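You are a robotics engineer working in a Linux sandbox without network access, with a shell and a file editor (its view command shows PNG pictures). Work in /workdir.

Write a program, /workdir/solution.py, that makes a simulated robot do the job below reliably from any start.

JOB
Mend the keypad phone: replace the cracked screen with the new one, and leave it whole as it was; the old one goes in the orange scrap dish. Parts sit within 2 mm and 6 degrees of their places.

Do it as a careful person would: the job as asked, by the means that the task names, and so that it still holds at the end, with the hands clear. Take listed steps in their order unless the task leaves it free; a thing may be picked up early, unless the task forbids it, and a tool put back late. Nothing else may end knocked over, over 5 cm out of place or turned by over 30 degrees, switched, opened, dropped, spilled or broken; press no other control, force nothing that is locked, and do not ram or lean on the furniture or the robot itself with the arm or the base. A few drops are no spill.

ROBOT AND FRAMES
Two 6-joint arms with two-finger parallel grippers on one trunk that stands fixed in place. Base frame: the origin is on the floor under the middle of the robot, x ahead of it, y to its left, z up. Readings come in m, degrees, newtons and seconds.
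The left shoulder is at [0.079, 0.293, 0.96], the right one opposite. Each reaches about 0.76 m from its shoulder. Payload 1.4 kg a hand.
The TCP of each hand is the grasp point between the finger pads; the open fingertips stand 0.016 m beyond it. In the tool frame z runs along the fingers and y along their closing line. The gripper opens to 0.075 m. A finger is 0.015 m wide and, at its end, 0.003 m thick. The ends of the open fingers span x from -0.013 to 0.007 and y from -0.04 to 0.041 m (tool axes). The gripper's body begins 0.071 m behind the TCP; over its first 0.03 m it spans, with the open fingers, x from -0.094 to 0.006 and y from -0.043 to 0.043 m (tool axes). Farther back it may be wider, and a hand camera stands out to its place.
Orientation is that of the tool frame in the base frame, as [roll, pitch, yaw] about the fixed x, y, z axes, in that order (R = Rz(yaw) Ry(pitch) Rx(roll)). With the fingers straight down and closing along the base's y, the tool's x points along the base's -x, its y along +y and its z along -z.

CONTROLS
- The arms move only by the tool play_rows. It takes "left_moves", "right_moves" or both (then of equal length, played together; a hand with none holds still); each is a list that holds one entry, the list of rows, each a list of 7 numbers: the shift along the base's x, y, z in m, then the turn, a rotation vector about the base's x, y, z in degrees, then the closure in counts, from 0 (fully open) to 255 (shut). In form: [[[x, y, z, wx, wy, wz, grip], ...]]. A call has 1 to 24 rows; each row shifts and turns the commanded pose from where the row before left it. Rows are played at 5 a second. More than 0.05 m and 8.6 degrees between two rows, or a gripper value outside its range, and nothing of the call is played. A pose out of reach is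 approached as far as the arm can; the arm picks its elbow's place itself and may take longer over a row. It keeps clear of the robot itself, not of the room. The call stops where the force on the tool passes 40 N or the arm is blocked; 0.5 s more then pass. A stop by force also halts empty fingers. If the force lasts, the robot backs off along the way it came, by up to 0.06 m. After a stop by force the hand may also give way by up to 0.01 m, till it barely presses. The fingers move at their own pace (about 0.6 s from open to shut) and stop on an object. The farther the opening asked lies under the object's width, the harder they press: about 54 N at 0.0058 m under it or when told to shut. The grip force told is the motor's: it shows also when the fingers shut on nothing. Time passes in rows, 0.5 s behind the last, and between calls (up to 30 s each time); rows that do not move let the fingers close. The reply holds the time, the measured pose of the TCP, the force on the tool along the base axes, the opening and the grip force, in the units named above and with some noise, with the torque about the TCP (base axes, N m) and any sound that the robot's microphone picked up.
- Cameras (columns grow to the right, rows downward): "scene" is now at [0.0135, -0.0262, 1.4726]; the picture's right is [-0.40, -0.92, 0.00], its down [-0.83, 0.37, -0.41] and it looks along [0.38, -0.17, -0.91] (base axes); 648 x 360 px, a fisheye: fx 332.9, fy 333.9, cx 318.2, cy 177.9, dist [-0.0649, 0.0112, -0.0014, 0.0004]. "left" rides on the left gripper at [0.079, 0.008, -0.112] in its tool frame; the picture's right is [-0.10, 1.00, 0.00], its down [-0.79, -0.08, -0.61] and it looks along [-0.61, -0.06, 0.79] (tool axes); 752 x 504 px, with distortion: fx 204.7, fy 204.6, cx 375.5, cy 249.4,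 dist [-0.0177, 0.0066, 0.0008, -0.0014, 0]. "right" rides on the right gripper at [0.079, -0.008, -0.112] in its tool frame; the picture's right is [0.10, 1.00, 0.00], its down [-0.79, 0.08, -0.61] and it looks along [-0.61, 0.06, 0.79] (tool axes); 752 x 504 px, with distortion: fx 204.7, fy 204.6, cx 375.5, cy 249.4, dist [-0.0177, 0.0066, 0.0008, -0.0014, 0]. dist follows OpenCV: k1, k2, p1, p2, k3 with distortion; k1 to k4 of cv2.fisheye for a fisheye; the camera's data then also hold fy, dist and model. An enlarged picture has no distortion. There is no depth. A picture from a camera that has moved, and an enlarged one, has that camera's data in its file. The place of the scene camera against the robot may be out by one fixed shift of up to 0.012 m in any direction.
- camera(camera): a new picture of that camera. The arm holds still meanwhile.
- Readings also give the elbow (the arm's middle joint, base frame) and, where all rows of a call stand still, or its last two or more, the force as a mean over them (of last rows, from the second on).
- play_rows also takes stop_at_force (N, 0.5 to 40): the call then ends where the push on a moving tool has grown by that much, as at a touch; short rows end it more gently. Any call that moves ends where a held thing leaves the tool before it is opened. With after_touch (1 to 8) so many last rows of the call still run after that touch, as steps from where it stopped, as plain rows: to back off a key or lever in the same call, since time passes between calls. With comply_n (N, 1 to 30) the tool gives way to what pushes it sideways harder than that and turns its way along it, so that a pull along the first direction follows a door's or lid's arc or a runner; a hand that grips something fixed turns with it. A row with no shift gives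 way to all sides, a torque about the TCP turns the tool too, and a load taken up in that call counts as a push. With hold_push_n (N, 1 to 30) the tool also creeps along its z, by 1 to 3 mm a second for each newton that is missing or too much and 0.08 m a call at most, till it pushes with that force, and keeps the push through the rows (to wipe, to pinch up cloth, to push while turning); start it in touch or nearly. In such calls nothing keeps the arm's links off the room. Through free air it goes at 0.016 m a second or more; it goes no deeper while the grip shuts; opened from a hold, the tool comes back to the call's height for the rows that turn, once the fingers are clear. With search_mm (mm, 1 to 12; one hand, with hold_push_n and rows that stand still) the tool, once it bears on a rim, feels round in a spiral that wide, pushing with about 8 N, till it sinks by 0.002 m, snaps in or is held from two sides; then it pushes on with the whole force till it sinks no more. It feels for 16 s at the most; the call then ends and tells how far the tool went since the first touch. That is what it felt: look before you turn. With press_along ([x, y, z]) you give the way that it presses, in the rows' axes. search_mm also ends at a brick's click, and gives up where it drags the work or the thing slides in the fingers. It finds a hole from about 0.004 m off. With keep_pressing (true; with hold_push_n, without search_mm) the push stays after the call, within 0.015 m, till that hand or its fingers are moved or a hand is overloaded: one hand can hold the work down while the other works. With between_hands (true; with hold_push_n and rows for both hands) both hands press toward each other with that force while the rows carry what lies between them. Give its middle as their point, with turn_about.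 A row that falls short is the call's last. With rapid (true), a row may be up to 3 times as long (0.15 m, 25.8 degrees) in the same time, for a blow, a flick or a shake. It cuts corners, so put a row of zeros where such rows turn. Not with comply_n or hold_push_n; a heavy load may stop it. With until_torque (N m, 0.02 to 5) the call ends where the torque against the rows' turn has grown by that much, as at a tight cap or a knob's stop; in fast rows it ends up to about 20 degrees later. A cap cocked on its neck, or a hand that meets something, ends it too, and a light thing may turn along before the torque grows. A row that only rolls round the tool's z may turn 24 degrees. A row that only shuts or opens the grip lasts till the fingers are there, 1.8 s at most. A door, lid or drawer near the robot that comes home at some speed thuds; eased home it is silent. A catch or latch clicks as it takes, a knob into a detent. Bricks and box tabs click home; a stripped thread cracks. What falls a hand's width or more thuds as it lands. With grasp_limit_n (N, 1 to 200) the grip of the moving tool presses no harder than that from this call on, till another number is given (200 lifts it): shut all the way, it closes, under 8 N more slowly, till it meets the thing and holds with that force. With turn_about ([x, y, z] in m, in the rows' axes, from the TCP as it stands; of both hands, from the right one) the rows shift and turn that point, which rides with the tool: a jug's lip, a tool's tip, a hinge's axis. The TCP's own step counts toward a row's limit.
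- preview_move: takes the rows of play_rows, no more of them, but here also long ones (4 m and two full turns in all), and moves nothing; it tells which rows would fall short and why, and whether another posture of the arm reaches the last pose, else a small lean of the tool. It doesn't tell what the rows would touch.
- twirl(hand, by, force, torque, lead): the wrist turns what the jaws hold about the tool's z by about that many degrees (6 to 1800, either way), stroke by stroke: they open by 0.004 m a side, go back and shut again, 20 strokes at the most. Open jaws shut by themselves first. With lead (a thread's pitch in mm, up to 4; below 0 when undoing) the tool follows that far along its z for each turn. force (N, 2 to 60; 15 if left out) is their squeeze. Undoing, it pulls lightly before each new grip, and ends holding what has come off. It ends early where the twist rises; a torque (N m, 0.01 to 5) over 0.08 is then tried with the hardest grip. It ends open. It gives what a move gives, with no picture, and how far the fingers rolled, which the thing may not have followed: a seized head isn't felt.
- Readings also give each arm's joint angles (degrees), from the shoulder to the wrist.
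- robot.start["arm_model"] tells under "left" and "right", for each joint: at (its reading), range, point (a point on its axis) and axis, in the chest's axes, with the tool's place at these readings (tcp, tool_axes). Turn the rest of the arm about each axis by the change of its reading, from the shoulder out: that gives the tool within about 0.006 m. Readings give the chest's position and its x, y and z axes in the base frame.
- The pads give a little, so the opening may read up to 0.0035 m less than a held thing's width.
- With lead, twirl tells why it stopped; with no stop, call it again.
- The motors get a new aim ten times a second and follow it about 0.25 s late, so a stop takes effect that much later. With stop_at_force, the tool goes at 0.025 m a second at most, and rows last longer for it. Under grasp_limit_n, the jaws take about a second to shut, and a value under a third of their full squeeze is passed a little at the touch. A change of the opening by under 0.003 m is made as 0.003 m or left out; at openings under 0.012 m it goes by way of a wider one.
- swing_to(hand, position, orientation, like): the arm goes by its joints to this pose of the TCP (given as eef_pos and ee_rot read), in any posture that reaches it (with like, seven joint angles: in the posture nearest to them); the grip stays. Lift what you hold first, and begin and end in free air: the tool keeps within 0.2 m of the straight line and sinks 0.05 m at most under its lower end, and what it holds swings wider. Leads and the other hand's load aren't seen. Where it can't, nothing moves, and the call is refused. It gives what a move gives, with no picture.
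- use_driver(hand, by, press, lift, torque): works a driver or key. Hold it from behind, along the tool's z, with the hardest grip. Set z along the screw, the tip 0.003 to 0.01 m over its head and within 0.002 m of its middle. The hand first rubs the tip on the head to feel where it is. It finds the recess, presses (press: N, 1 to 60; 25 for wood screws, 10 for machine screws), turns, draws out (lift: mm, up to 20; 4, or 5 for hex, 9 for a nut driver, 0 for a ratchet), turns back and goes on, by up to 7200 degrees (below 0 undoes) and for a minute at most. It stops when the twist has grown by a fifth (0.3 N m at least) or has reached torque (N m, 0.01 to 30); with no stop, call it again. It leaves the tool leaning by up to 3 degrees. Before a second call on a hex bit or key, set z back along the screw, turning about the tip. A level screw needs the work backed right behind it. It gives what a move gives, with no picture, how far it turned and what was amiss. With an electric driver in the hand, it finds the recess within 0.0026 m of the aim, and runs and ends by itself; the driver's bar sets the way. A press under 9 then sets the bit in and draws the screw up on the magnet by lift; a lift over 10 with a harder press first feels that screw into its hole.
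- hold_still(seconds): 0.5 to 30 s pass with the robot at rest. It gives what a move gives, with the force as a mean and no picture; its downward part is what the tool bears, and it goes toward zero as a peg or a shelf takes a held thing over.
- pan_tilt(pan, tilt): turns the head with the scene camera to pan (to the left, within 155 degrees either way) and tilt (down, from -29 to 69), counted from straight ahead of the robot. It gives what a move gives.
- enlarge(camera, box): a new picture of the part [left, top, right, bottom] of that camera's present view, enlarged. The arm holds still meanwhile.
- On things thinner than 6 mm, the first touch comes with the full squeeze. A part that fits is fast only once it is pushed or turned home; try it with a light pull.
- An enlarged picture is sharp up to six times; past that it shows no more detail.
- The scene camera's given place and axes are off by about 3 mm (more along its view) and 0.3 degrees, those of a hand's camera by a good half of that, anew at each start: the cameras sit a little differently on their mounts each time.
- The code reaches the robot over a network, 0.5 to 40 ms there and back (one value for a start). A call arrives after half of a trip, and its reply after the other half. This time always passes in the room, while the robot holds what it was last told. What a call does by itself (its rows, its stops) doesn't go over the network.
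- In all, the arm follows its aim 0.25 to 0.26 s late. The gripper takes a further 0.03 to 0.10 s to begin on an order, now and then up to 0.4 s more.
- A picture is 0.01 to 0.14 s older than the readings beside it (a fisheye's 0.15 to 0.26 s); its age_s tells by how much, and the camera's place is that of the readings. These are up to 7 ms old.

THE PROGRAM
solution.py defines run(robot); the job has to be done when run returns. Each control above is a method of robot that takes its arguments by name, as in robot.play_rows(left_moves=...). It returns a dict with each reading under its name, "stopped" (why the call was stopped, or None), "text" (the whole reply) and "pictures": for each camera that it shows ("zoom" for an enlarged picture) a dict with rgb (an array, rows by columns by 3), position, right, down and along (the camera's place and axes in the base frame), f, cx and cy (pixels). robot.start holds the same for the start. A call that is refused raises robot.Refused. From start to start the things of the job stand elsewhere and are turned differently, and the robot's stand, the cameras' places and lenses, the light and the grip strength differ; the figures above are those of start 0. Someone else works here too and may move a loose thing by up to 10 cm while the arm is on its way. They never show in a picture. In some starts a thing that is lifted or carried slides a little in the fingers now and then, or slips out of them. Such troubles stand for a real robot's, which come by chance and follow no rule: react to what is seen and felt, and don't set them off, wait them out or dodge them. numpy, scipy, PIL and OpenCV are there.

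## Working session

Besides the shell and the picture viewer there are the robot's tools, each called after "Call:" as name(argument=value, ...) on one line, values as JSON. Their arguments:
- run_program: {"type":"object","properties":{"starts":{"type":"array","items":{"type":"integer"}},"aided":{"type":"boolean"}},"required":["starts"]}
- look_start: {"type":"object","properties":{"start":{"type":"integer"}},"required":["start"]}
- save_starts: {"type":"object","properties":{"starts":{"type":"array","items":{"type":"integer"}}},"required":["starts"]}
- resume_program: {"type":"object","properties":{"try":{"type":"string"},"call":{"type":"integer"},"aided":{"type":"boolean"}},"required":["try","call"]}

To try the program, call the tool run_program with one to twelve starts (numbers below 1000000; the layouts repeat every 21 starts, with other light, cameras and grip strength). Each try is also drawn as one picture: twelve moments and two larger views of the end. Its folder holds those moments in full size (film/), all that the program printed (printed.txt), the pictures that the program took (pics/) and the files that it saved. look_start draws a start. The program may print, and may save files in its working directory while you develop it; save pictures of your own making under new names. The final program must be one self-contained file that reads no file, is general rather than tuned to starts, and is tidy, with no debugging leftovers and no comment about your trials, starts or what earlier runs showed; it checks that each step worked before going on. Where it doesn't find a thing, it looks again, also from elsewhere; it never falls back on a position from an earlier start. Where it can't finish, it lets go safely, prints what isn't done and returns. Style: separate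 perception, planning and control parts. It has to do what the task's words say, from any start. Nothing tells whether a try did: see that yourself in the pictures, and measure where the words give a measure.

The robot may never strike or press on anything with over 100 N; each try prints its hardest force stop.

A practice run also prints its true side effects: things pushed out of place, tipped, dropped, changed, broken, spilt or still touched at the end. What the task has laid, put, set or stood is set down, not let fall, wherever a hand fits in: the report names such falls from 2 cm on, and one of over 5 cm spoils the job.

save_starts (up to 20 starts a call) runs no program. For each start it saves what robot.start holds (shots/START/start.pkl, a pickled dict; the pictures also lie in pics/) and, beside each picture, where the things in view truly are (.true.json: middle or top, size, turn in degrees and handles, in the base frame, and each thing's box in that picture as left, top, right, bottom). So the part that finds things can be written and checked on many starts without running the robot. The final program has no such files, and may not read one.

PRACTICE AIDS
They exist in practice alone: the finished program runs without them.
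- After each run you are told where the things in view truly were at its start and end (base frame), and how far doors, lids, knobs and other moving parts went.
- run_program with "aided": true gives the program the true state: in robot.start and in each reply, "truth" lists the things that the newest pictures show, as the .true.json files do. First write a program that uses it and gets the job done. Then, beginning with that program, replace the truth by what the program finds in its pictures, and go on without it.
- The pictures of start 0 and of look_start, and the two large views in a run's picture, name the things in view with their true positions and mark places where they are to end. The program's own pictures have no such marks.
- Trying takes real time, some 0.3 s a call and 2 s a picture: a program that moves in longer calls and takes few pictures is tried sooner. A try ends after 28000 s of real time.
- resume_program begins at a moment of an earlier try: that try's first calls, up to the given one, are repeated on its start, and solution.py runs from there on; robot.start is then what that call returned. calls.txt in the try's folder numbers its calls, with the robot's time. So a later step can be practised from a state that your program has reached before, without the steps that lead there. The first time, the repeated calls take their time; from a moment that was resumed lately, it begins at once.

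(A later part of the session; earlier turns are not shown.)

Call:
run_program(starts=[80,81,82,83,84,85,86,87,88,89,90,91])

```text
start 80: the program ran to its end; ended at 369 s after 234 calls; force stops 0; side effects: none; picture: runs/064_start80/film.png
truly, at the start (base frame, m): new screen middle [0.488, 0.124, 0.766], turned -84.0 degrees; keypad middle [0.438, 0.0, 0.786], turned -90.0 degrees; front cover middle [0.465, 0.0, 0.784], turned -90.0 degrees; cracked screen middle [0.492, 0.0, 0.783], turned -90.0 degrees; orange scrap dish top [0.449, -0.219, 0.754], turned -72.0 degrees; scrap dish middle [0.449, -0.219, 0.76], turned -72.0 degrees; screen rest middle [0.427, 0.152, 0.757], turned -84.0 degrees; kitchen scale tare button middle [0.584, 0.065, 0.769], slid to -0.0 (shut 0.0, open 0.002)
truly, at the end (base frame, m): new screen middle [0.492, 0.0, 0.783], turned -90.0 degrees; keypad middle [0.438, 0.0, 0.786], turned -90.0 degrees; screen frame middle [0.465, 0.0, 0.783], turned -90.0 degrees; front cover middle [0.465, 0.0, 0.784], turned -90.0 degrees; cracked screen middle [0.447, -0.219, 0.756], turned -72.0 degrees; orange scrap dish top [0.449, -0.219, 0.754], turned -72.0 degrees; scrap dish middle [0.449, -0.219, 0.76], turned -72.0 degrees; screen rest middle [0.427, 0.152, 0.757], turned -84.0 degrees
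truly, parts that move: kitchen scale tare button slides from 0 (shut) to 2 (open) mm: -0 at the start, -0 to -0 on the way, -0 at the end
[234] The phone is mended.

start 81: the program ran to its end; ended at 373 s after 241 calls; force stops 0; side effects: none; picture: runs/064_start81/film.png
truly, at the start (base frame, m): new screen middle [0.55, 0.228, 0.766], turned -83.0 degrees; keypad middle [0.488, 0.1, 0.786], turned -90.0 degrees; front cover middle [0.515, 0.1, 0.784], turned -90.0 degrees; cracked screen middle [0.542, 0.1, 0.783], turned -90.0 degrees; orange scrap dish top [0.56, -0.055, 0.754], turned -85.0 degrees; screen rest middle [0.488, 0.254, 0.757], turned -83.0 degrees; scrap dish middle [0.56, -0.055, 0.76], turned -85.0 degrees; kitchen scale tare button middle [0.634, 0.165, 0.769], slid to -0.0 (shut 0.0, open 0.002)
truly, at the end (base frame, m): new screen middle [0.542, 0.1, 0.783], turned -90.0 degrees; keypad middle [0.488, 0.1, 0.786], turned -90.0 degrees; screen frame middle [0.515, 0.1, 0.783], turned -90.0 degrees; front cover middle [0.515, 0.1, 0.784], turned -90.0 degrees; cracked screen middle [0.56, -0.057, 0.756], turned -69.0 degrees; orange scrap dish top [0.56, -0.055, 0.754], turned -85.0 degrees; screen rest middle [0.488, 0.254, 0.757], turned -83.0 degrees
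truly, parts that move: kitchen scale tare button slides from 0 (shut) to 2 (open) mm: -0 at the start, -0 to -0 on the way, -0 at the end
[241] The phone is mended.

start 82: the program ran to its end; ended at 379 s after 247 calls; force stops 0; side effects: none; picture: runs/064_start82/film.png
truly, at the start (base frame, m): new screen middle [0.435, 0.05, 0.766], turned -93.0 degrees; keypad middle [0.388, -0.05, 0.786], turned -90.0 degrees; front cover middle [0.415, -0.05, 0.784], turned -90.0 degrees; cracked screen middle [0.442, -0.05, 0.783], turned -90.0 degrees; orange scrap dish top [0.435, -0.234, 0.754], turned -71.0 degrees; screen rest middle [0.379, 0.087, 0.757], turned -93.0 degrees; scrap dish middle [0.435, -0.234, 0.76], turned -71.0 degrees; kitchen scale tare button middle [0.534, 0.015, 0.769], slid to -0.0 (shut 0.0, open 0.002); kitchen scale middle [0.62, 0.07, 0.759], turned -90.0 degrees
truly, at the end (base frame, m): new screen middle [0.442, -0.05, 0.783], turned -90.0 degrees; keypad middle [0.388, -0.05, 0.786], turned -90.0 degrees; screen frame middle [0.415, -0.05, 0.783], turned -90.0 degrees; front cover middle [0.415, -0.05, 0.784], turned -90.0 degrees; cracked screen middle [0.435, -0.235, 0.756], turned -86.0 degrees; orange scrap dish top [0.435, -0.234, 0.754], turned -71.0 degrees; scrap dish middle [0.435, -0.234, 0.76], turned -71.0 degrees; screen rest middle [0.379, 0.087, 0.757], turned -93.0 degrees
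truly, parts that move: kitchen scale tare button slides from 0 (shut) to 2 (open) mm: -0 at the start, -0 to -0 on the way, -0 at the end; tweezer leg turns from 0 (shut) to 3 (open) degrees: -0 at the start, -0 to -0 on the way, -0 at the end
[247] The phone is mended.

start 83: the program ran to its end; ended at 345 s after 231 calls; force stops 0; side effects: none; picture: runs/064_start83/film.png
truly, at the start (base frame, m): new screen middle [0.442, 0.085, 0.766], turned -96.0 degrees; keypad middle [0.388, 0.0, 0.786], turned -90.0 degrees; front cover middle [0.415, 0.0, 0.784], turned -90.0 degrees; cracked screen middle [0.442, 0.0, 0.783], turned -90.0 degrees; orange scrap dish top [0.431, -0.174, 0.754], turned -99.0 degrees; screen rest middle [0.387, 0.124, 0.757], turned -96.0 degrees; scrap dish middle [0.431, -0.174, 0.76], turned -99.0 degrees; kitchen scale tare button middle [0.534, 0.065, 0.769], slid to -0.0 (shut 0.0, open 0.002); kitchen scale middle [0.62, 0.12, 0.759], turned -90.0 degrees; precision screwdriver middle [0.641, -0.317, 0.758], turned -57.0 degrees
truly, at the end (base frame, m): new screen middle [0.442, 0.0, 0.783], turned -90.0 degrees; keypad middle [0.388, 0.0, 0.786], turned -90.0 degrees; screen frame middle [0.415, 0.0, 0.783], turned -90.0 degrees; front cover middle [0.415, 0.0, 0.784], turned -90.0 degrees; cracked screen middle [0.429, -0.175, 0.756], turned -84.0 degrees; orange scrap dish top [0.431, -0.174, 0.754], turned -99.0 degrees; scrap dish middle [0.431, -0.174, 0.76], turned -99.0 degrees; screen rest middle [0.387, 0.124, 0.757], turned -96.0 degrees
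truly, parts that move: kitchen scale tare button slides from 0 (shut) to 2 (open) mm: -0 at the start, -0 to -0 on the way, -0 at the end; tweezer leg turns from 0 (shut) to 3 (open) degrees: -0 at the start, -0 to -0 on the way, -0 at the end
[231] The phone is mended.

start 84: the program ran to its end; ended at 360 s after 235 calls; force stops 0; side effects: none; picture: runs/064_start84/film.png
truly, at the start (base frame, m): new screen middle [0.539, 0.177, 0.766], turned -92.0 degrees; keypad middle [0.488, 0.1, 0.786], turned -90.0 degrees; front cover middle [0.515, 0.1, 0.784], turned -90.0 degrees; cracked screen middle [0.542, 0.1, 0.783], turned -90.0 degrees; orange scrap dish top [0.515, -0.026, 0.754], turned -92.0 degrees; screen rest middle [0.483, 0.213, 0.757], turned -92.0 degrees; scrap dish middle [0.515, -0.026, 0.76], turned -92.0 degrees; kitchen scale tare button middle [0.634, 0.165, 0.769], slid to -0.0 (shut 0.0, open 0.002); kitchen scale middle [0.72, 0.22, 0.759], turned -90.0 degrees
truly, at the end (base frame, m): new screen middle [0.542, 0.1, 0.783], turned -90.0 degrees; keypad middle [0.488, 0.1, 0.786], turned -90.0 degrees; screen frame middle [0.515, 0.1, 0.783], turned -90.0 degrees; front cover middle [0.515, 0.1, 0.784], turned -90.0 degrees; cracked screen middle [0.514, -0.024, 0.756], turned -108.0 degrees; orange scrap dish top [0.515, -0.026, 0.754], turned -92.0 degrees; screen rest middle [0.483, 0.213, 0.757], turned -92.0 degrees
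truly, parts that move: kitchen scale tare button slides from 0 (shut) to 2 (open) mm: -0 at the start, -0 to -0 on the way, -0 at the end; tweezer leg turns from 0 (shut) to 3 (open) degrees: -0 at the start, -0 to -0 on the way, -0 at the end
[235] The phone is mended.

start 85: the program ran to its end; ended at 307 s after 204 calls; force stops 0; side effects: none; picture: runs/064_start85/film.png
truly, at the start (base frame, m): new screen middle [0.445, 0.225, 0.766], turned -76.0 degrees; keypad middle [0.388, 0.1, 0.786], turned -90.0 degrees; front cover middle [0.415, 0.1, 0.784], turned -90.0 degrees; cracked screen middle [0.442, 0.1, 0.783], turned -90.0 degrees; orange scrap dish top [0.376, 0.002, 0.754], turned -88.0 degrees; screen rest middle [0.38, 0.244, 0.757], turned -76.0 degrees; scrap dish middle [0.376, 0.002, 0.76], turned -88.0 degrees; kitchen scale tare button middle [0.534, 0.165, 0.769], slid to -0.0 (shut 0.0, open 0.002); kitchen scale middle [0.62, 0.22, 0.759], turned -90.0 degrees
truly, at the end (base frame, m): new screen middle [0.442, 0.1, 0.783], turned -90.0 degrees; keypad middle [0.388, 0.1, 0.786], turned -90.0 degrees; screen frame middle [0.415, 0.1, 0.783], turned -90.0 degrees; front cover middle [0.415, 0.1, 0.784], turned -90.0 degrees; cracked screen middle [0.376, 0.003, 0.756], turned -163.0 degrees; orange scrap dish top [0.376, 0.002, 0.754], turned -88.0 degrees; screen rest middle [0.38, 0.244, 0.757], turned -76.0 degrees; kitchen scale tare button middle [0.534, 0.165, 0.769], slid to -0.0 (shut 0.0, open 0.002); scrap dish middle [0.376, 0.002, 0.76], turned -88.0 degrees
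truly, parts that move: kitchen scale tare button slides from 0 (shut) to 2 (open) mm: -0 at the start, -0 to -0 on the way, -0 at the end; tweezer leg turns from 0 (shut) to 3 (open) degrees: -0 at the start, -0 to -0 on the way, -0 at the end
[204] The phone is mended.

start 86: the program ran to its end; ended at 294 s after 200 calls; force stops 0; side effects: none; picture: runs/064_start86/film.png
truly, at the start (base frame, m): new screen middle [0.446, 0.132, 0.766], turned -86.0 degrees; keypad middle [0.388, 0.0, 0.786], turned -90.0 degrees; front cover middle [0.415, 0.0, 0.784], turned -90.0 degrees; cracked screen middle [0.442, 0.0, 0.783], turned -90.0 degrees; orange scrap dish top [0.334, -0.184, 0.754], turned -124.0 degrees; scrap dish middle [0.334, -0.184, 0.76], turned -124.0 degrees; screen rest middle [0.386, 0.162, 0.757], turned -86.0 degrees; kitchen scale tare button middle [0.534, 0.065, 0.769], slid to -0.0 (shut 0.0, open 0.002); precision screwdriver middle [0.641, -0.317, 0.758], turned -57.0 degrees
truly, at the end (base frame, m): new screen middle [0.442, 0.0, 0.783], turned -90.0 degrees; keypad middle [0.388, 0.0, 0.786], turned -90.0 degrees; screen frame middle [0.415, 0.0, 0.783], turned -90.0 degrees; front cover middle [0.415, 0.0, 0.784], turned -90.0 degrees; cracked screen middle [0.335, -0.183, 0.756], turned -140.0 degrees; orange scrap dish top [0.334, -0.185, 0.754], turned -124.0 degrees; scrap dish middle [0.334, -0.185, 0.76], turned -124.0 degrees; screen rest middle [0.386, 0.162, 0.757], turned -86.0 degrees
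truly, parts that move: kitchen scale tare button slides from 0 (shut) to 2 (open) mm: -0 at the start, -0 to -0 on the way, -0 at the end; tweezer leg turns from 0 (shut) to 3 (open) degrees: -0 at the start, -0 to -0 on the way, -0 at the end
[200] The phone is mended.

start 87: the program ran to its end; ended at 298 s after 198 calls; force stops 0; side effects: none; picture: runs/064_start87/film.png
truly, at the start (base frame, m): new screen middle [0.504, 0.27, 0.766], turned -89.0 degrees; keypad middle [0.438, 0.15, 0.786], turned -90.0 degrees; front cover middle [0.465, 0.15, 0.784], turned -90.0 degrees; cracked screen middle [0.492, 0.15, 0.783], turned -90.0 degrees; orange scrap dish top [0.458, 0.046, 0.754], turned -86.0 degrees; screen rest middle [0.445, 0.303, 0.757], turned -89.0 degrees; scrap dish middle [0.458, 0.046, 0.76], turned -86.0 degrees; kitchen scale tare button middle [0.584, 0.215, 0.769], slid to -0.0 (shut 0.0, open 0.002); kitchen scale middle [0.67, 0.27, 0.759], turned -90.0 degrees
truly, at the end (base frame, m): new screen middle [0.492, 0.15, 0.783], turned -90.0 degrees; keypad middle [0.438, 0.15, 0.786], turned -90.0 degrees; screen frame middle [0.465, 0.15, 0.783], turned -90.0 degrees; front cover middle [0.465, 0.15, 0.784], turned -90.0 degrees; cracked screen middle [0.457, 0.047, 0.756], turned -101.0 degrees; orange scrap dish top [0.458, 0.046, 0.754], turned -86.0 degrees; screen rest middle [0.445, 0.303, 0.757], turned -89.0 degrees; kitchen scale tare button middle [0.584, 0.215, 0.769], slid to -0.0 (shut 0.0, open 0.002)
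truly, parts that move: kitchen scale tare button slides from 0 (shut) to 2 (open) mm: -0 at the start, -0 to -0 on the way, -0 at the end; tweezer leg turns from 0 (shut) to 3 (open) degrees: -0 at the start, -0 to -0 on the way, -0 at the end
[198] The phone is mended.

start 88: the program ran to its end; ended at 363 s after 237 calls; force stops 0; side effects: none; picture: runs/064_start88/film.png
truly, at the start (base frame, m): new screen middle [0.55, 0.28, 0.766], turned -89.0 degrees; keypad middle [0.488, 0.15, 0.786], turned -90.0 degrees; front cover middle [0.515, 0.15, 0.784], turned -90.0 degrees; cracked screen middle [0.542, 0.15, 0.783], turned -90.0 degrees; orange scrap dish top [0.544, 0.027, 0.754], turned -61.0 degrees; screen rest middle [0.491, 0.313, 0.757], turned -89.0 degrees; scrap dish middle [0.544, 0.027, 0.76], turned -61.0 degrees; kitchen scale tare button middle [0.634, 0.215, 0.769], slid to -0.0 (shut 0.0, open 0.002)
truly, at the end (base frame, m): new screen middle [0.542, 0.15, 0.783], turned -90.0 degrees; keypad middle [0.488, 0.15, 0.786], turned -90.0 degrees; screen frame middle [0.515, 0.15, 0.783], turned -90.0 degrees; front cover middle [0.515, 0.15, 0.784], turned -90.0 degrees; cracked screen middle [0.545, 0.026, 0.756], turned -136.0 degrees; orange scrap dish top [0.544, 0.027, 0.754], turned -61.0 degrees; screen rest middle [0.491, 0.313, 0.757], turned -89.0 degrees
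truly, parts that move: kitchen scale tare button slides from 0 (shut) to 2 (open) mm: -0 at the start, -0 to -0 on the way, -0 at the end
[237] The phone is mended.

start 89: the program ran to its end; ended at 352 s after 225 calls; force stops 0; side effects: none; picture: runs/064_start89/film.png
truly, at the start (base frame, m): new screen middle [0.521, 0.183, 0.766], turned -91.0 degrees; keypad middle [0.488, 0.05, 0.786], turned -90.0 degrees; front cover middle [0.515, 0.05, 0.784], turned -90.0 degrees; cracked screen middle [0.542, 0.05, 0.783], turned -90.0 degrees; orange scrap dish top [0.466, -0.103, 0.754], turned -69.0 degrees; scrap dish middle [0.466, -0.103, 0.76], turned -69.0 degrees; screen rest middle [0.464, 0.218, 0.757], turned -91.0 degrees; kitchen scale tare button middle [0.634, 0.115, 0.769], slid to -0.0 (shut 0.0, open 0.002)
truly, at the end (base frame, m): new screen middle [0.542, 0.05, 0.783], turned -90.0 degrees; keypad middle [0.488, 0.05, 0.786], turned -90.0 degrees; screen frame middle [0.515, 0.05, 0.783], turned -90.0 degrees; front cover middle [0.515, 0.05, 0.784], turned -90.0 degrees; cracked screen middle [0.467, -0.104, 0.756], turned -143.0 degrees; orange scrap dish top [0.467, -0.103, 0.754], turned -69.0 degrees; screen rest middle [0.464, 0.218, 0.757], turned -91.0 degrees; scrap dish middle [0.467, -0.103, 0.76], turned -69.0 degrees
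truly, parts that move: kitchen scale tare button slides from 0 (shut) to 2 (open) mm: -0 at the start, -0 to -0 on the way, -0 at the end
[225] The phone is mended.

start 90: the program ran to its end; ended at 320 s after 219 calls; force stops 0; side effects: none; picture: runs/064_start90/film.png
truly, at the start (base frame, m): new screen middle [0.524, 0.233, 0.766], turned -95.0 degrees; keypad middle [0.488, 0.15, 0.786], turned -90.0 degrees; front cover middle [0.515, 0.15, 0.784], turned -90.0 degrees; cracked screen middle [0.542, 0.15, 0.783], turned -90.0 degrees; orange scrap dish top [0.496, -0.05, 0.754], turned -54.0 degrees; screen rest middle [0.469, 0.272, 0.757], turned -95.0 degrees; scrap dish middle [0.496, -0.05, 0.76], turned -54.0 degrees; kitchen scale tare button middle [0.634, 0.215, 0.769], slid to -0.0 (shut 0.0, open 0.002)
truly, at the end (base frame, m): new screen middle [0.542, 0.15, 0.783], turned -90.0 degrees; keypad middle [0.489, 0.15, 0.786], turned -90.0 degrees; screen frame middle [0.515, 0.15, 0.783], turned -90.0 degrees; front cover middle [0.515, 0.15, 0.784], turned -90.0 degrees; cracked screen middle [0.497, -0.051, 0.756], turned -129.0 degrees; orange scrap dish top [0.496, -0.051, 0.754], turned -54.0 degrees; screen rest middle [0.469, 0.272, 0.757], turned -95.0 degrees; scrap dish middle [0.496, -0.051, 0.76], turned -54.0 degrees
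truly, parts that move: kitchen scale tare button slides from 0 (shut) to 2 (open) mm: -0 at the start, -0 to -0 on the way, -0 at the end; tweezer leg turns from 0 (shut) to 3 (open) degrees: -0 at the start, -0 to -0 on the way, -0 at the end
[219] The phone is mended.

start 91: the program ran to its end; ended at 323 s after 209 calls; force stops 0; side effects: none; picture: runs/064_start91/film.png
truly, at the start (base frame, m): new screen middle [0.576, 0.24, 0.766], turned -103.0 degrees; keypad middle [0.538, 0.15, 0.786], turned -90.0 degrees; front cover middle [0.565, 0.15, 0.784], turned -90.0 degrees; cracked screen middle [0.592, 0.15, 0.783], turned -90.0 degrees; orange scrap dish top [0.467, 0.035, 0.754], turned -87.0 degrees; scrap dish middle [0.467, 0.035, 0.76], turned -87.0 degrees; screen rest middle [0.527, 0.286, 0.757], turned -103.0 degrees; kitchen scale tare button middle [0.684, 0.215, 0.769], slid to -0.0 (shut 0.0, open 0.002)
truly, at the end (base frame, m): new screen middle [0.592, 0.15, 0.783], turned -90.0 degrees; keypad middle [0.538, 0.15, 0.786], turned -90.0 degrees; screen frame middle [0.565, 0.15, 0.783], turned -90.0 degrees; front cover middle [0.565, 0.15, 0.784], turned -90.0 degrees; cracked screen middle [0.466, 0.037, 0.756], turned -102.0 degrees; orange scrap dish top [0.467, 0.035, 0.754], turned -87.0 degrees; screen rest middle [0.527, 0.286, 0.757], turned -103.0 degrees
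truly, parts that move: kitchen scale tare button slides from 0 (shut) to 2 (open) mm: -0 at the start, -0 to -0 on the way, -0 at the end; tweezer leg turns from 0 (shut) to 3 (open) degrees: -0 at the start, -0 to -0 on the way, -0 at the end
[209] The phone is mended.
```

```bash
cd /workdir; wc -l src/*.py; cat dev/build.sh; grep -n "log(" src/*.py
```

```text
   88 src/a_geometry.py
  145 src/b_shapes.py
  211 src/c_perception.py
  350 src/d_bench.py
  119 src/e_planning.py
  236 src/f_control.py
  251 src/g_skills.py
  172 src/h_job.py
 1572 total
#!/bin/bash
# usage: build.sh [extra files...]
cd /workdir; cat src/*.py "$@" > solution.py
src/d_bench.py:305:        log("seated", name, part.match, offset_from(seat, part.pose))
src/d_bench.py:313:        log("keypad", colour_of(self.sight_phone(arm), keypad))
src/e_planning.py:86:    log("sides", [[round(cost(side, chain)) for chain in chains] for side in sides])
src/f_control.py:168:        log("  end", self.side, length, miss)
src/g_skills.py:106:                log("grip", name, arm.opening, bite, offset_from(goal, arm.hand)[2], gripped.match)
src/g_skills.py:156:            log("touch", name, error)
src/g_skills.py:184:        log("  seen", error, offset_from(self.load, np.eye(4))[[0, 2, 4]], self.bench.things[self.held].match)
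src/g_skills.py:208:            log("slide", push)
src/g_skills.py:222:            log("sink")
src/g_skills.py:232:            log("press", force, arm.error(seat, self.load), arm.heard)
src/h_job.py:127:            log("found", name, bench.things[name].match, offset_from(bench.vise, bench.things[name].pose), bench.things[name].shape.size, len(bench.things[name].shape.edges))
```

```bash
cd /workdir; cat src/a_geometry.py src/b_shapes.py
```

```text
"""Replace the cracked screen of a keypad phone that is clamped in a vise.

The cover and the screen frame (with the keypad in it) come off, the cracked screen goes into the
orange dish, the new one into the pocket, and frame and cover are pressed back on. Every step is
steered and checked by fitting edge models of the parts to the camera's pictures.

Lengths are in mm, angles in degrees and forces in N. A pose is a 4 x 4 matrix.
"""
import copy
import itertools
from dataclasses import dataclass, replace

import cv2
import numpy as np
from scipy.spatial.transform import Rotation

# ======================================================================================
# Geometry
# ======================================================================================


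def pose(rotation=np.eye(3), position=(0, 0, 0)):
    result = np.eye(4)
    result[:3, :3], result[:3, 3] = rotation, position
    return result


def rotation_by(vector):
    return cv2.Rodrigues(np.radians(np.asarray(vector, float)))[0]


def twist(motion):
    """The pose made of a shift and a rotation vector."""
    return pose(rotation_by(motion[3:]), motion[:3])


def flat(x=0.0, y=0.0, z=0.0, yaw=0.0):
    return twist((x, y, z, 0, 0, yaw))


def inverse(T):
    return pose(T[:3, :3].T, -T[:3, :3].T @ T[:3, 3])


def apply(T, points):
    return np.asarray(points) @ T[:3, :3].T + T[:3, 3]


def difference(goal, now):
    """The shift and the rotation vector, in the common frame, that lead from one pose to another."""
    turn = Rotation.from_matrix(goal[:3, :3] @ now[:3, :3].T).as_rotvec(degrees=True)
    return np.r_[goal[:3, 3] - now[:3, 3], turn]


def moved(T, motion):
    """The pose after a shift and a turn about its own origin, both in the common frame."""
    return pose(rotation_by(motion[3:]) @ T[:3, :3], T[:3, 3] + motion[:3])


def raised(T, height):
    return flat(z=height) @ T


def offset_from(reference, T):
    """Shift and rotation vector of a pose, seen from the reference."""
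    return difference(inverse(reference) @ T, np.eye(4))


def yaw_of(T):
    return np.degrees(np.arctan2(T[1, 0], T[0, 0]))


def slant_of(T):
    return np.degrees(np.arccos(np.clip(T[2, 2], -1, 1)))


def levelled(T):
    return flat(*T[:3, 3], yaw_of(T))


def unit(vectors):
    return vectors / np.maximum(np.linalg.norm(vectors, axis=-1, keepdims=True), 1e-9)


def within(motion, tolerance):
    return bool(np.all(np.abs(motion) <= tolerance))


# ======================================================================================
# Shapes of the things: the origin is the middle of the underside, x points to the screen's end
# ======================================================================================

# The way the Lab colour changes from the outside of an edge to its inside.
ANY = np.zeros(3)
LIGHT, RED, YELLOW, LIME, GREEN, GOLD, ORANGE = unit(np.array(
    [(1, 0, 0), (0, 1, 0.3), (0.3, 0, 1), (0.6, -0.7, 0.4), (0.5, -1, 0.4), (0.5, 0.7, 0.7), (0.4, 0.4, 1)]))
GREY = np.array([0.5, -2, -0.8])    # a faint change, so it counts double


class Shape:
    """Straight edges and the boxes that hide what is behind them.

    An edge has a start, an end, its inward direction, a colour hint and a facing: it shows only
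    where its wall faces the camera (1), only where it does not (-1), or in either case (0).
    """

    def __init__(self, edges, solids=()):
        self.edges = np.array(edges, float)
        self.start, self.end, self.inward, self.hint = np.split(self.edges[:, :12], 4, axis=1)
        self.facing = self.edges[:, 12]
        self.solids = np.array(solids, float).reshape(-1, 3, 2)
        self.radius = np.abs(np.r_[self.start, self.end][:, :2]).max()
        self.corners = np.array([point for box in self.solids for point in itertools.product(*box)])

    @property
    def size(self):
        return np.ptp(self.solids[0], axis=1)

    def joined(self, other, shift):
        """This shape with another one set on it."""
        edges = other.edges + np.r_[shift, shift, np.zeros(7)]
        return Shape(np.r_[self.edges, edges], np.r_[self.solids, other.solids + np.reshape(shift, (3, 1))])


def outline(near, far, half_width, z, hint, trim=1.0, sides="nflr", y=0.0, facing=0):
    """The edges of a level rectangle: near, far, left and right."""
    left, right = y + half_width, y - half_width
    edges = {"n": [near, right + trim, z, near, left - trim, z, 1, 0, 0],
             "f": [far, right + trim, z, far, left - trim, z, -1, 0, 0],
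             "l": [near + trim, left, z, far - trim, left, z, 0, -1, 0],
             "r": [near + trim, right, z, far - trim, right, z, 0, 1, 0]}
    return [np.r_[edges[side], hint, facing] for side in sides]


def discs(xs, ys, z, radius, hint):
    edges = []
    for x, y, angle in itertools.product(xs, ys, np.radians(range(0, 360, 45))):
        out = np.array([np.cos(angle), np.sin(angle), 0])
        middle, along = (x, y, z) + radius * out, np.cross((0, 0, 0.3), out)
        edges.append(np.r_[middle - along, middle + along, -out, hint, 0])
    return edges


def block(half_length, half_width, bottom, top):
    return -half_length, half_length, -half_width, half_width, bottom, top


def screen_shape(half_length, half_width, face_up=True):
    edges = (outline(-half_length, half_length, half_width - 0.1, 3.95, LIGHT, 1, "nfflr")
             + outline(-half_length, half_length, half_width - 0.1, 0.1, LIGHT, facing=1))
    glass = (outline(1.5 - half_length, 0, half_width - 1.6, 4.2, -LIGHT, 1, "nlr")
             + outline(0, half_length - 1.5, half_width - 1.6, 4.2, ANY, 1, "lr"))
    return Shape(edges + glass if face_up else edges, [block(half_length, half_width, 0, 4)])


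def finger_shape(opening):
    """The outlines of both fingers in the hand's frame."""
    lines = [((1, 0.08, 0), (7, 0.08, 0), (0, 0, 1)),
             ((13.82, 0.08, 2.7), (30.32, 0.08, 24.7), (-1, 0, 0)),
             ((-0.59, 3.47, 3.7), (-0.59, 6.29, 19.7), (0, -1, 0)),
             ((-0.94, 7.46, 27.7), (-0.94, 14.51, 44.7), (0, -1, 0)),
             ((-0.51, 0.3, 0.7), (-0.51, 1.5, 0.7), (1, 0, 1))]
    gap = np.array([0, opening / 2, 0])
    return Shape([np.r_[(start + gap) * side, (end + gap) * side, inward * side, -LIGHT, 0]
                  for start, end, inward in lines for side in np.array([(1, 1, 1), (1, -1, 1)])])


def hand_hulls(opening):
    """Convex pieces that cover the fingers and the gripper's body, in the hand's frame."""
    sections = [(-1, 13, 4.5), (22, 30, 8), (50, 53, 18.5), (85, 65, 45)]
    fingers = [[(x, side * (opening / 2 + y), z) for z, front, thick in pair
                for x in (-2, front) for y in (-1, thick)]
               for side in (1, -1) for pair in zip(sections, sections[1:])]
    return fingers + [list(itertools.product((-3, 100), (-46, 46), (84, 100)))]


VISE = Shape(outline(-75.4, 0, 39.7, 7, LIGHT, 2, "n") + outline(0, 75.5, 39.7, 7, ANY, 2, "f")
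             + outline(-75.5, 75.5, 39.83, 6.7, GREY, 2, "lr", 0.09) + discs((-65.85, 65.85), (-30, 30), 8.35, 3.2, ANY)
             + [edge for y in (-30, 30) for edge in outline(-66.2, -65.6, 2.7, 8.95, -LIGHT, 1, "nf", y)]
             + [edge for y in (-10.5, 10.5) for edge in outline(-69.8, 0, 5.5, 8.8, -LIGHT, 1, "n", y)]
             + outline(-70, -56, 15.75, 22, -LIGHT, 1, "lr")
             + outline(-68, 0, 13.9, 22.75, YELLOW, 1, "n") + outline(-68, -56, 13.95, 27.5, YELLOW, 1, "lr")
             + outline(-68, -56.45, 13.9, 28, LIME, 1, "f") + outline(56, 68.1, 13.9, 27.75, YELLOW, 1, "flr")
             + outline(-55.9, 0, 23.8, 23.15, RED, 4, "n"),
             [block(75.7, 39.6, 0, 7.2), block(70, 16, 0, 22), block(68, 13.8, 22, 27.6),
              block(55.6, 23.4, 22.4, 30.3), (-76, -70, -4, 4, 11, 19)])
BOARD = Shape(outline(-51.5, 2.56, 19.1, 31.1, -RED, 1, "nlr") + outline(-51.5, 2.56, 19.1, 31.4, GREEN, 1, "f")
              + discs(-44.05 + 9 * np.arange(5), (-10.95, 0, 10.95), 31.1, 2.56, GOLD)
              + outline(2.6, 51.7, 19.6, 30.7, -RED, 1, "flr") + outline(4.6, 49.4, 17.45, 31.1, GREEN, 1, "flr"),
              [(2.5, 4.6, -19.6, 19.6, 31.1, 33)])
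SCREEN, SCREEN_BACK = screen_shape(22, 17), screen_shape(22, 17, face_up=False)
CROSSWISE = {SCREEN: screen_shape(17, 22), SCREEN_BACK: screen_shape(17, 22, face_up=False)}
CROSSWISE.update({crosswise: shape for shape, crosswise in CROSSWISE.items()})
GLASS = Shape(outline(-20.5, 20.5, 15.4, 4.2, -LIGHT), [block(20, 15, 0, 4)])
FRAME = Shape(outline(-54.1, 53.9, 21.7, 6.2, ANY) + outline(-54.1, 53.9, 21.8, 0.2, ANY)
              + outline(7, 46.9, 14.95, 6.2, -LIGHT) + outline(-51.7, -2.4, 19.75, 6.2, -LIGHT, 1, "lr"),
              [block(53.9, 21.8, 0, 6.2)])
KEYPAD = Shape(outline(-21, 21, 16, 6.75, LIGHT, 2, "lr"), [block(21, 16, 2, 6.75)])
KEYPAD_IN_FRAME = (-27, 0, 2.7)
COVER = Shape(outline(-56.25, 56, 23.9, 8.27, ANY, 4) + outline(50.45, 52.1, 5.9, 8.27, -RED, 0.3, "nf")
              + outline(6.25, 47.4, 15.43, 8.27, -RED, 1, "nlr") + outline(6.25, 47.4, 15.43, 8.27, -LIGHT, 1, "f")
              + outline(-48.8, -4.9, 16.7, 8.27, -RED, 1, "nlr"),
              [block(56, 23.8, 0, 8.3)])
MAT = Shape(outline(-95, 95, 65, 3, LIGHT, 3), [block(95, 65, 0, 3)])
DISH = Shape(outline(-45, 45, 37.5, 19.7, ORANGE, 7, facing=-1) + outline(-43.2, 43.2, 35.7, 0.5, ORANGE, 7, facing=1),
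             [wall for x, y in ((-43.5, -36), (40.5, 33))
              for wall in ((x, x + 3, -36, 36, 0, 20), (-43.5, 43.5, y, y + 3, 0, 20))])


@dataclass(frozen=True)
class Part:
    """A part of the phone: where it sits, and how it is gripped and put back."""
    shape: Shape
    seat: np.ndarray    # its place in the vise's frame
    heel: float         # where along it the fingertips' heels go
    bite: tuple         # the least and the most that they may stay above its underside
    squeeze: float
    entry: float        # the height over its seat from which it may touch the phone
    snaps: bool         # whether it has to be pressed home
    draw: tuple = (0, 0)    # the force that holds it against its guides meanwhile


PARTS = {
    "cracked screen": Part(SCREEN, flat(27, 0, 31.1), -3, (0.3, 3.0), 20, 2, False),
    "new screen": Part(SCREEN, flat(27, 0, 31.1), -3, (1.2, 2.9), 20, 2, False),
    "frame": Part(FRAME.joined(KEYPAD, KEYPAD_IN_FRAME), flat(0, 0, 30.3), -9, (0.7, 3.7), 35, 5, True, (-3.5, -1)),
    "cover": Part(COVER, flat(0, 0, 30.3), -4, (1.2, 5.0), 35, 7, True),
}
SCREEN_CORNER = flat(-22, -17)      # near, right and below
FRAME_REST, SCREEN_REST = flat(30, 31, 13), flat(58, -34, 14)     # the mat's blocks
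DISH_FLOOR = flat(z=4)
```

```bash
cd /workdir; cat src/c_perception.py
```

```text
# ======================================================================================
# Perception: fitting shapes to pictures
# ======================================================================================

FIXED = (1e-3,) * 6
LOOSE = (3, 3, 2, 2, 2, 3)


@dataclass(eq=False)
class Thing:
    """A shape at a pose: in the base frame or, while it is held, in the hand's frame."""
    name: str
    shape: Shape
    pose: np.ndarray
    slack: tuple = LOOSE    # how far the pose may be off, along and about its own axes
    held: bool = False
    match: float = 0.0      # the share of its visible edges that the last picture confirmed
    turn: int = 0           # by how much the shape and the pose are turned against the thing's own frame

    def turned(self, turn):
        """The same screen, described from another of its sides."""
        shape = CROSSWISE[self.shape] if (turn - self.turn) % 180 else self.shape
        return replace(self, shape=shape, pose=self.pose @ flat(yaw=turn - self.turn), turn=turn)


class View:
    """An undistorted picture in Lab colours, with the parts that the fingers hide marked."""

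    def __init__(self, picture):
        lab = cv2.cvtColor(picture["rgb"].astype(np.float32) / 255, cv2.COLOR_RGB2Lab)
        self.lab = cv2.GaussianBlur(lab, (0, 0), 0.8)
        self.f = picture["f"]
        self.centre = np.array([picture["cx"], picture["cy"]])
        self.clear = np.zeros(lab.shape[:2], np.uint8)
        self.clear[6:-6, 6:-6] = 1

    def pixels(self, points):
        return self.f * points[..., :2] / np.maximum(points[..., 2:], 1) + self.centre

    def hide(self, points):
        hull = cv2.convexHull(np.round(self.pixels(points)).astype(np.int32))
        cv2.fillConvexPoly(self.clear, hull, 0)

    def shows(self, points):
        size = np.array(self.clear.shape[::-1])
        column, row = np.clip(self.pixels(points), 0, size - 1).astype(int).T
        return (self.clear[row, column] > 0) & (points[:, 2] > 20)

    def from_above(self, image, T, half, cell):
        """The image as it falls on the xy plane of T (camera frame), `half` cells to each side."""
        lens = np.array([[self.f, 0, self.centre[0]], [0, self.f, self.centre[1]], [0, 0, 1]])
        corner = apply(T, (-half * cell, -half * cell, 0))
        mapping = lens @ np.column_stack([T[:3, 0] * cell, T[:3, 1] * cell, corner])
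        return cv2.warpPerspective(image, mapping, (2 * half + 1,) * 2,
                                   flags=cv2.INTER_LINEAR | cv2.WARP_INVERSE_MAP)


def camera_pose(picture):
    axes = np.column_stack([picture["right"], picture["down"], picture["along"]])
    return pose(Rotation.from_matrix(axes).as_matrix(), 1000 * np.array(picture["position"]))


def hidden_by(shape, T, points, margin):
    """Which of the points (camera frame) lie behind the solids of a shape at T."""
    local = apply(inverse(T), points)[:, None]
    rays = unit(inverse(T)[:3, 3] - local)
    rays[np.abs(rays) < 1e-9] = 1e-9
    low = (shape.solids[:, :, 0] - margin - local) / rays
    high = (shape.solids[:, :, 1] + margin - local) / rays
    enter, leave = np.minimum(low, high).max(axis=2), np.maximum(low, high).min(axis=2)
    return (leave > np.maximum(enter, 1.2 if margin > 0 else 0)).any(axis=1)


def edge_points(shape, T, counts):
    """Evenly spread points of the edges that the shape does not hide itself, and their edges."""
    edge = np.repeat(np.arange(len(counts)), counts)
    share = np.concatenate([(np.arange(n) + 0.5) / n for n in counts])
    points = shape.start[edge] + share[:, None] * (shape.end - shape.start)[edge]
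    facing = np.sign(((points - inverse(T)[:3, 3]) * shape.inward[edge]).sum(axis=1))
    keep = ~hidden_by(shape, T, apply(T, points), -0.35) & (facing * shape.facing[edge] >= 0)
    return points[keep], edge[keep]


def rise(change, hint):
    """How strongly a change of colour runs the way of the hint; without a hint any way counts."""
    along = np.maximum((change * hint).sum(axis=-1), 0)
    return np.where(hint.any(axis=-1), along, np.linalg.norm(change, axis=-1))


class Trace:
    """The steps of colour that a picture has across the visible edges of one shape."""

    def __init__(self, view, shape, T, others, reach):
        self.view, self.reach = view, reach
        spans = view.pixels(apply(T, shape.end)) - view.pixels(apply(T, shape.start))
        counts = np.clip(np.linalg.norm(spans, axis=1) / 9, 1, 60).astype(int)
        points, edge = edge_points(shape, T, counts)
        keep = view.shows(apply(T, points))
        for other, where in others:
            keep &= ~hidden_by(other, where, apply(T, points), 0.4)
        self.points, edge = points[keep], edge[keep]
        self.crosswise = np.abs(shape.inward[edge, 0]) > 0.5
        if not keep.any():
            return
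        self.base = view.pixels(apply(T, self.points))
        along = unit(spans[edge])
        across = along[:, ::-1] * (-1, 1)
        inside = view.pixels(apply(T, self.points + 0.1 * shape.inward[edge])) - self.base
        self.across = across * np.sign((inside * across).sum(axis=1, keepdims=True))

        steps = np.arange(-reach - 2, reach + 2.01, 0.5)
        line = self.base[:, None] + steps[None, :, None] * self.across[:, None]
        profile = np.mean([cv2.remap(view.lab, (line + k * along[:, None]).astype(np.float32), None,
                                     cv2.INTER_LINEAR, borderMode=cv2.BORDER_REPLICATE)
                           for k in (-3, -1.5, 0, 1.5, 3)], axis=0)
        strength = rise(profile[:, 2:] - profile[:, :-2], shape.hint[edge][:, None])
        before, here, after = strength[:, :-2], strength[:, 1:-1], strength[:, 2:]
        peak = (here >= before) & (here > after) & (here > 1.0)
        vertex = steps[2:-2] + 0.25 * (before - after) / np.minimum(before - 2 * here + after, -1e-6)
        self.places, self.strength = np.where(peak, vertex, 0), np.where(peak, here, 0)

    def compare(self, T):
        """With the shape at T: each point's miss in pixels, its weight, and its pixels per mm."""
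        points = apply(T, self.points)
        place = ((self.view.pixels(points) - self.base) * self.across).sum(axis=1)
        misses = self.places - place[:, None]
        merit = self.strength * np.exp(-0.5 * (misses / (self.reach / 1.5)) ** 2)
        best = np.arange(len(points)), merit.argmax(axis=1)
        weight = np.minimum(self.strength[best] / 4, 1) / (1 + (misses[best] / (self.reach / 5)) ** 2)
        depthwise = -(self.across * points[:, :2]).sum(axis=1) / points[:, 2]
        slope = np.column_stack([self.across, depthwise]) * self.view.f / points[:, 2:]
        return misses[best], weight, slope

    def match(self, T):
        """The share of the points that lie on an edge; lengthwise and crosswise edges count alike."""
        miss, weight, _ = self.compare(T)
        hit = (weight > 0) / (1 + (miss / 1.35) ** 4)
        shares = [(hit[group].sum() + 0.5) / (group.sum() + 2) for group in (self.crosswise, ~self.crosswise)]
        return float(np.sqrt(np.prod(shares)))


def adjust(view, shape, guess, slack, others, reaches=(14, 9, 6, 4, 3)):
    """The pose near a guess at which a shape fits the picture best, and its match (camera frame)."""
    T, stiffness = guess, 1 / np.square(slack)
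    for reach in reaches:
        trace = Trace(view, shape, T, others, reach)
        if not len(trace.points):
            return T, 0.0
        for _ in range(4):
            miss, weight, slope = trace.compare(T)
            slope = slope @ T[:3, :3]
            rows = np.hstack([slope, np.radians(np.cross(trace.points, slope))])
            weighted = rows.T * weight / (0.5 * reach) ** 2
            pull = weighted @ miss - stiffness * offset_from(guess, T)
            T = T @ twist(np.linalg.solve(weighted @ rows + np.diag(stiffness), pull))
    return T, trace.match(T)


def adjust_thoroughly(view, shape, guess, slack, others):
    """Adjust from several poses: edges that lie close together are easily taken for each other."""
    def best_of(trials):
        fits = [best] + [adjust(view, shape, T, slack, others, (6, 4, 3)) for T in trials]
        return max(fits, key=lambda fit: fit[1] - 0.03 * np.linalg.norm(offset_from(guess, fit[0]) / slack))

    best = adjust(view, shape, guess, slack, others)
    ray = unit(best[0][:3, 3])
    best = best_of([guess] + [flat(*size * ray) @ best[0] for size in (-1.5, 1.5)])
    if best[1] < 0.87:
        across = 1.3 * unit(np.cross(ray, best[0][:3, 1]))
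        best = best_of([flat(*shift * across) @ best[0] @ twist((0, 0, 0, 0, pitch * 100 / shape.radius, 0))
                        for shift, pitch in itertools.product(range(-2, 3), repeat=2) if abs(shift * pitch) < 3])
    return best


def candidates(view, camera, shape, guess, span, cell, turns=(0,), lifts=(0,), count=1):
    """The likeliest poses of a shape that is slid, turned and lifted about a guess."""
    reach, border = int(span / cell), int(shape.radius / cell) + 2
    size = 2 * reach + 1
    per_cell = view.f * cell / np.linalg.norm(guess[:3, 3] - camera[:3, 3])
    image = cv2.GaussianBlur(view.lab, (0, 0), 0.6 * per_cell)
    counts = np.ceil(np.linalg.norm(shape.end - shape.start, axis=1) / 9).astype(int)
    found = []
    for lift, turn in itertools.product(lifts, turns):
        trial = guess @ flat(z=lift, yaw=turn)
        T = inverse(camera) @ trial
        points, edges = edge_points(shape, T, counts)
        total = np.zeros((size, size), np.float32)
        for height in np.unique(points[:, 2]):
            plane = (T @ flat(z=height), reach + border, cell)
            top = view.from_above(image, *plane)
            unseen = cv2.erode(view.from_above(view.clear, *plane), None) == 0
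            slopes = [cv2.Sobel(top, -1, *order, scale=1 / 8) for order in ((1, 0), (0, 1))]
            for edge in np.unique(edges[points[:, 2] == height]):
                change = cv2.addWeighted(slopes[0], shape.inward[edge, 0], slopes[1], shape.inward[edge, 1], 0)
                hint = shape.hint[edge].astype(np.float32)
                score = np.maximum(change @ hint, 0) if hint.any() else np.linalg.norm(change, axis=2)
                score /= score + 2
                score[unseen] = 0.3
                for x, y in np.round(points[edges == edge, :2] / cell).astype(int) + border:
                    total += score[y:y + size, x:x + size]
        for _ in range(count):
            _, best, _, (x, y) = cv2.minMaxLoc(total)
            found.append((best / max(len(points), 1), trial @ flat((x - reach) * cell, (y - reach) * cell)))
            cv2.circle(total, (x, y), int(10 / cell), 0, -1)
    distinct = []
    for _, T in sorted(found, key=lambda item: -item[0]):
        if len(distinct) < count and not any(within(offset_from(other, T), (8, 8, 60, 90, 90, 15)) for other in distinct):
            distinct.append(T)
    return distinct
```

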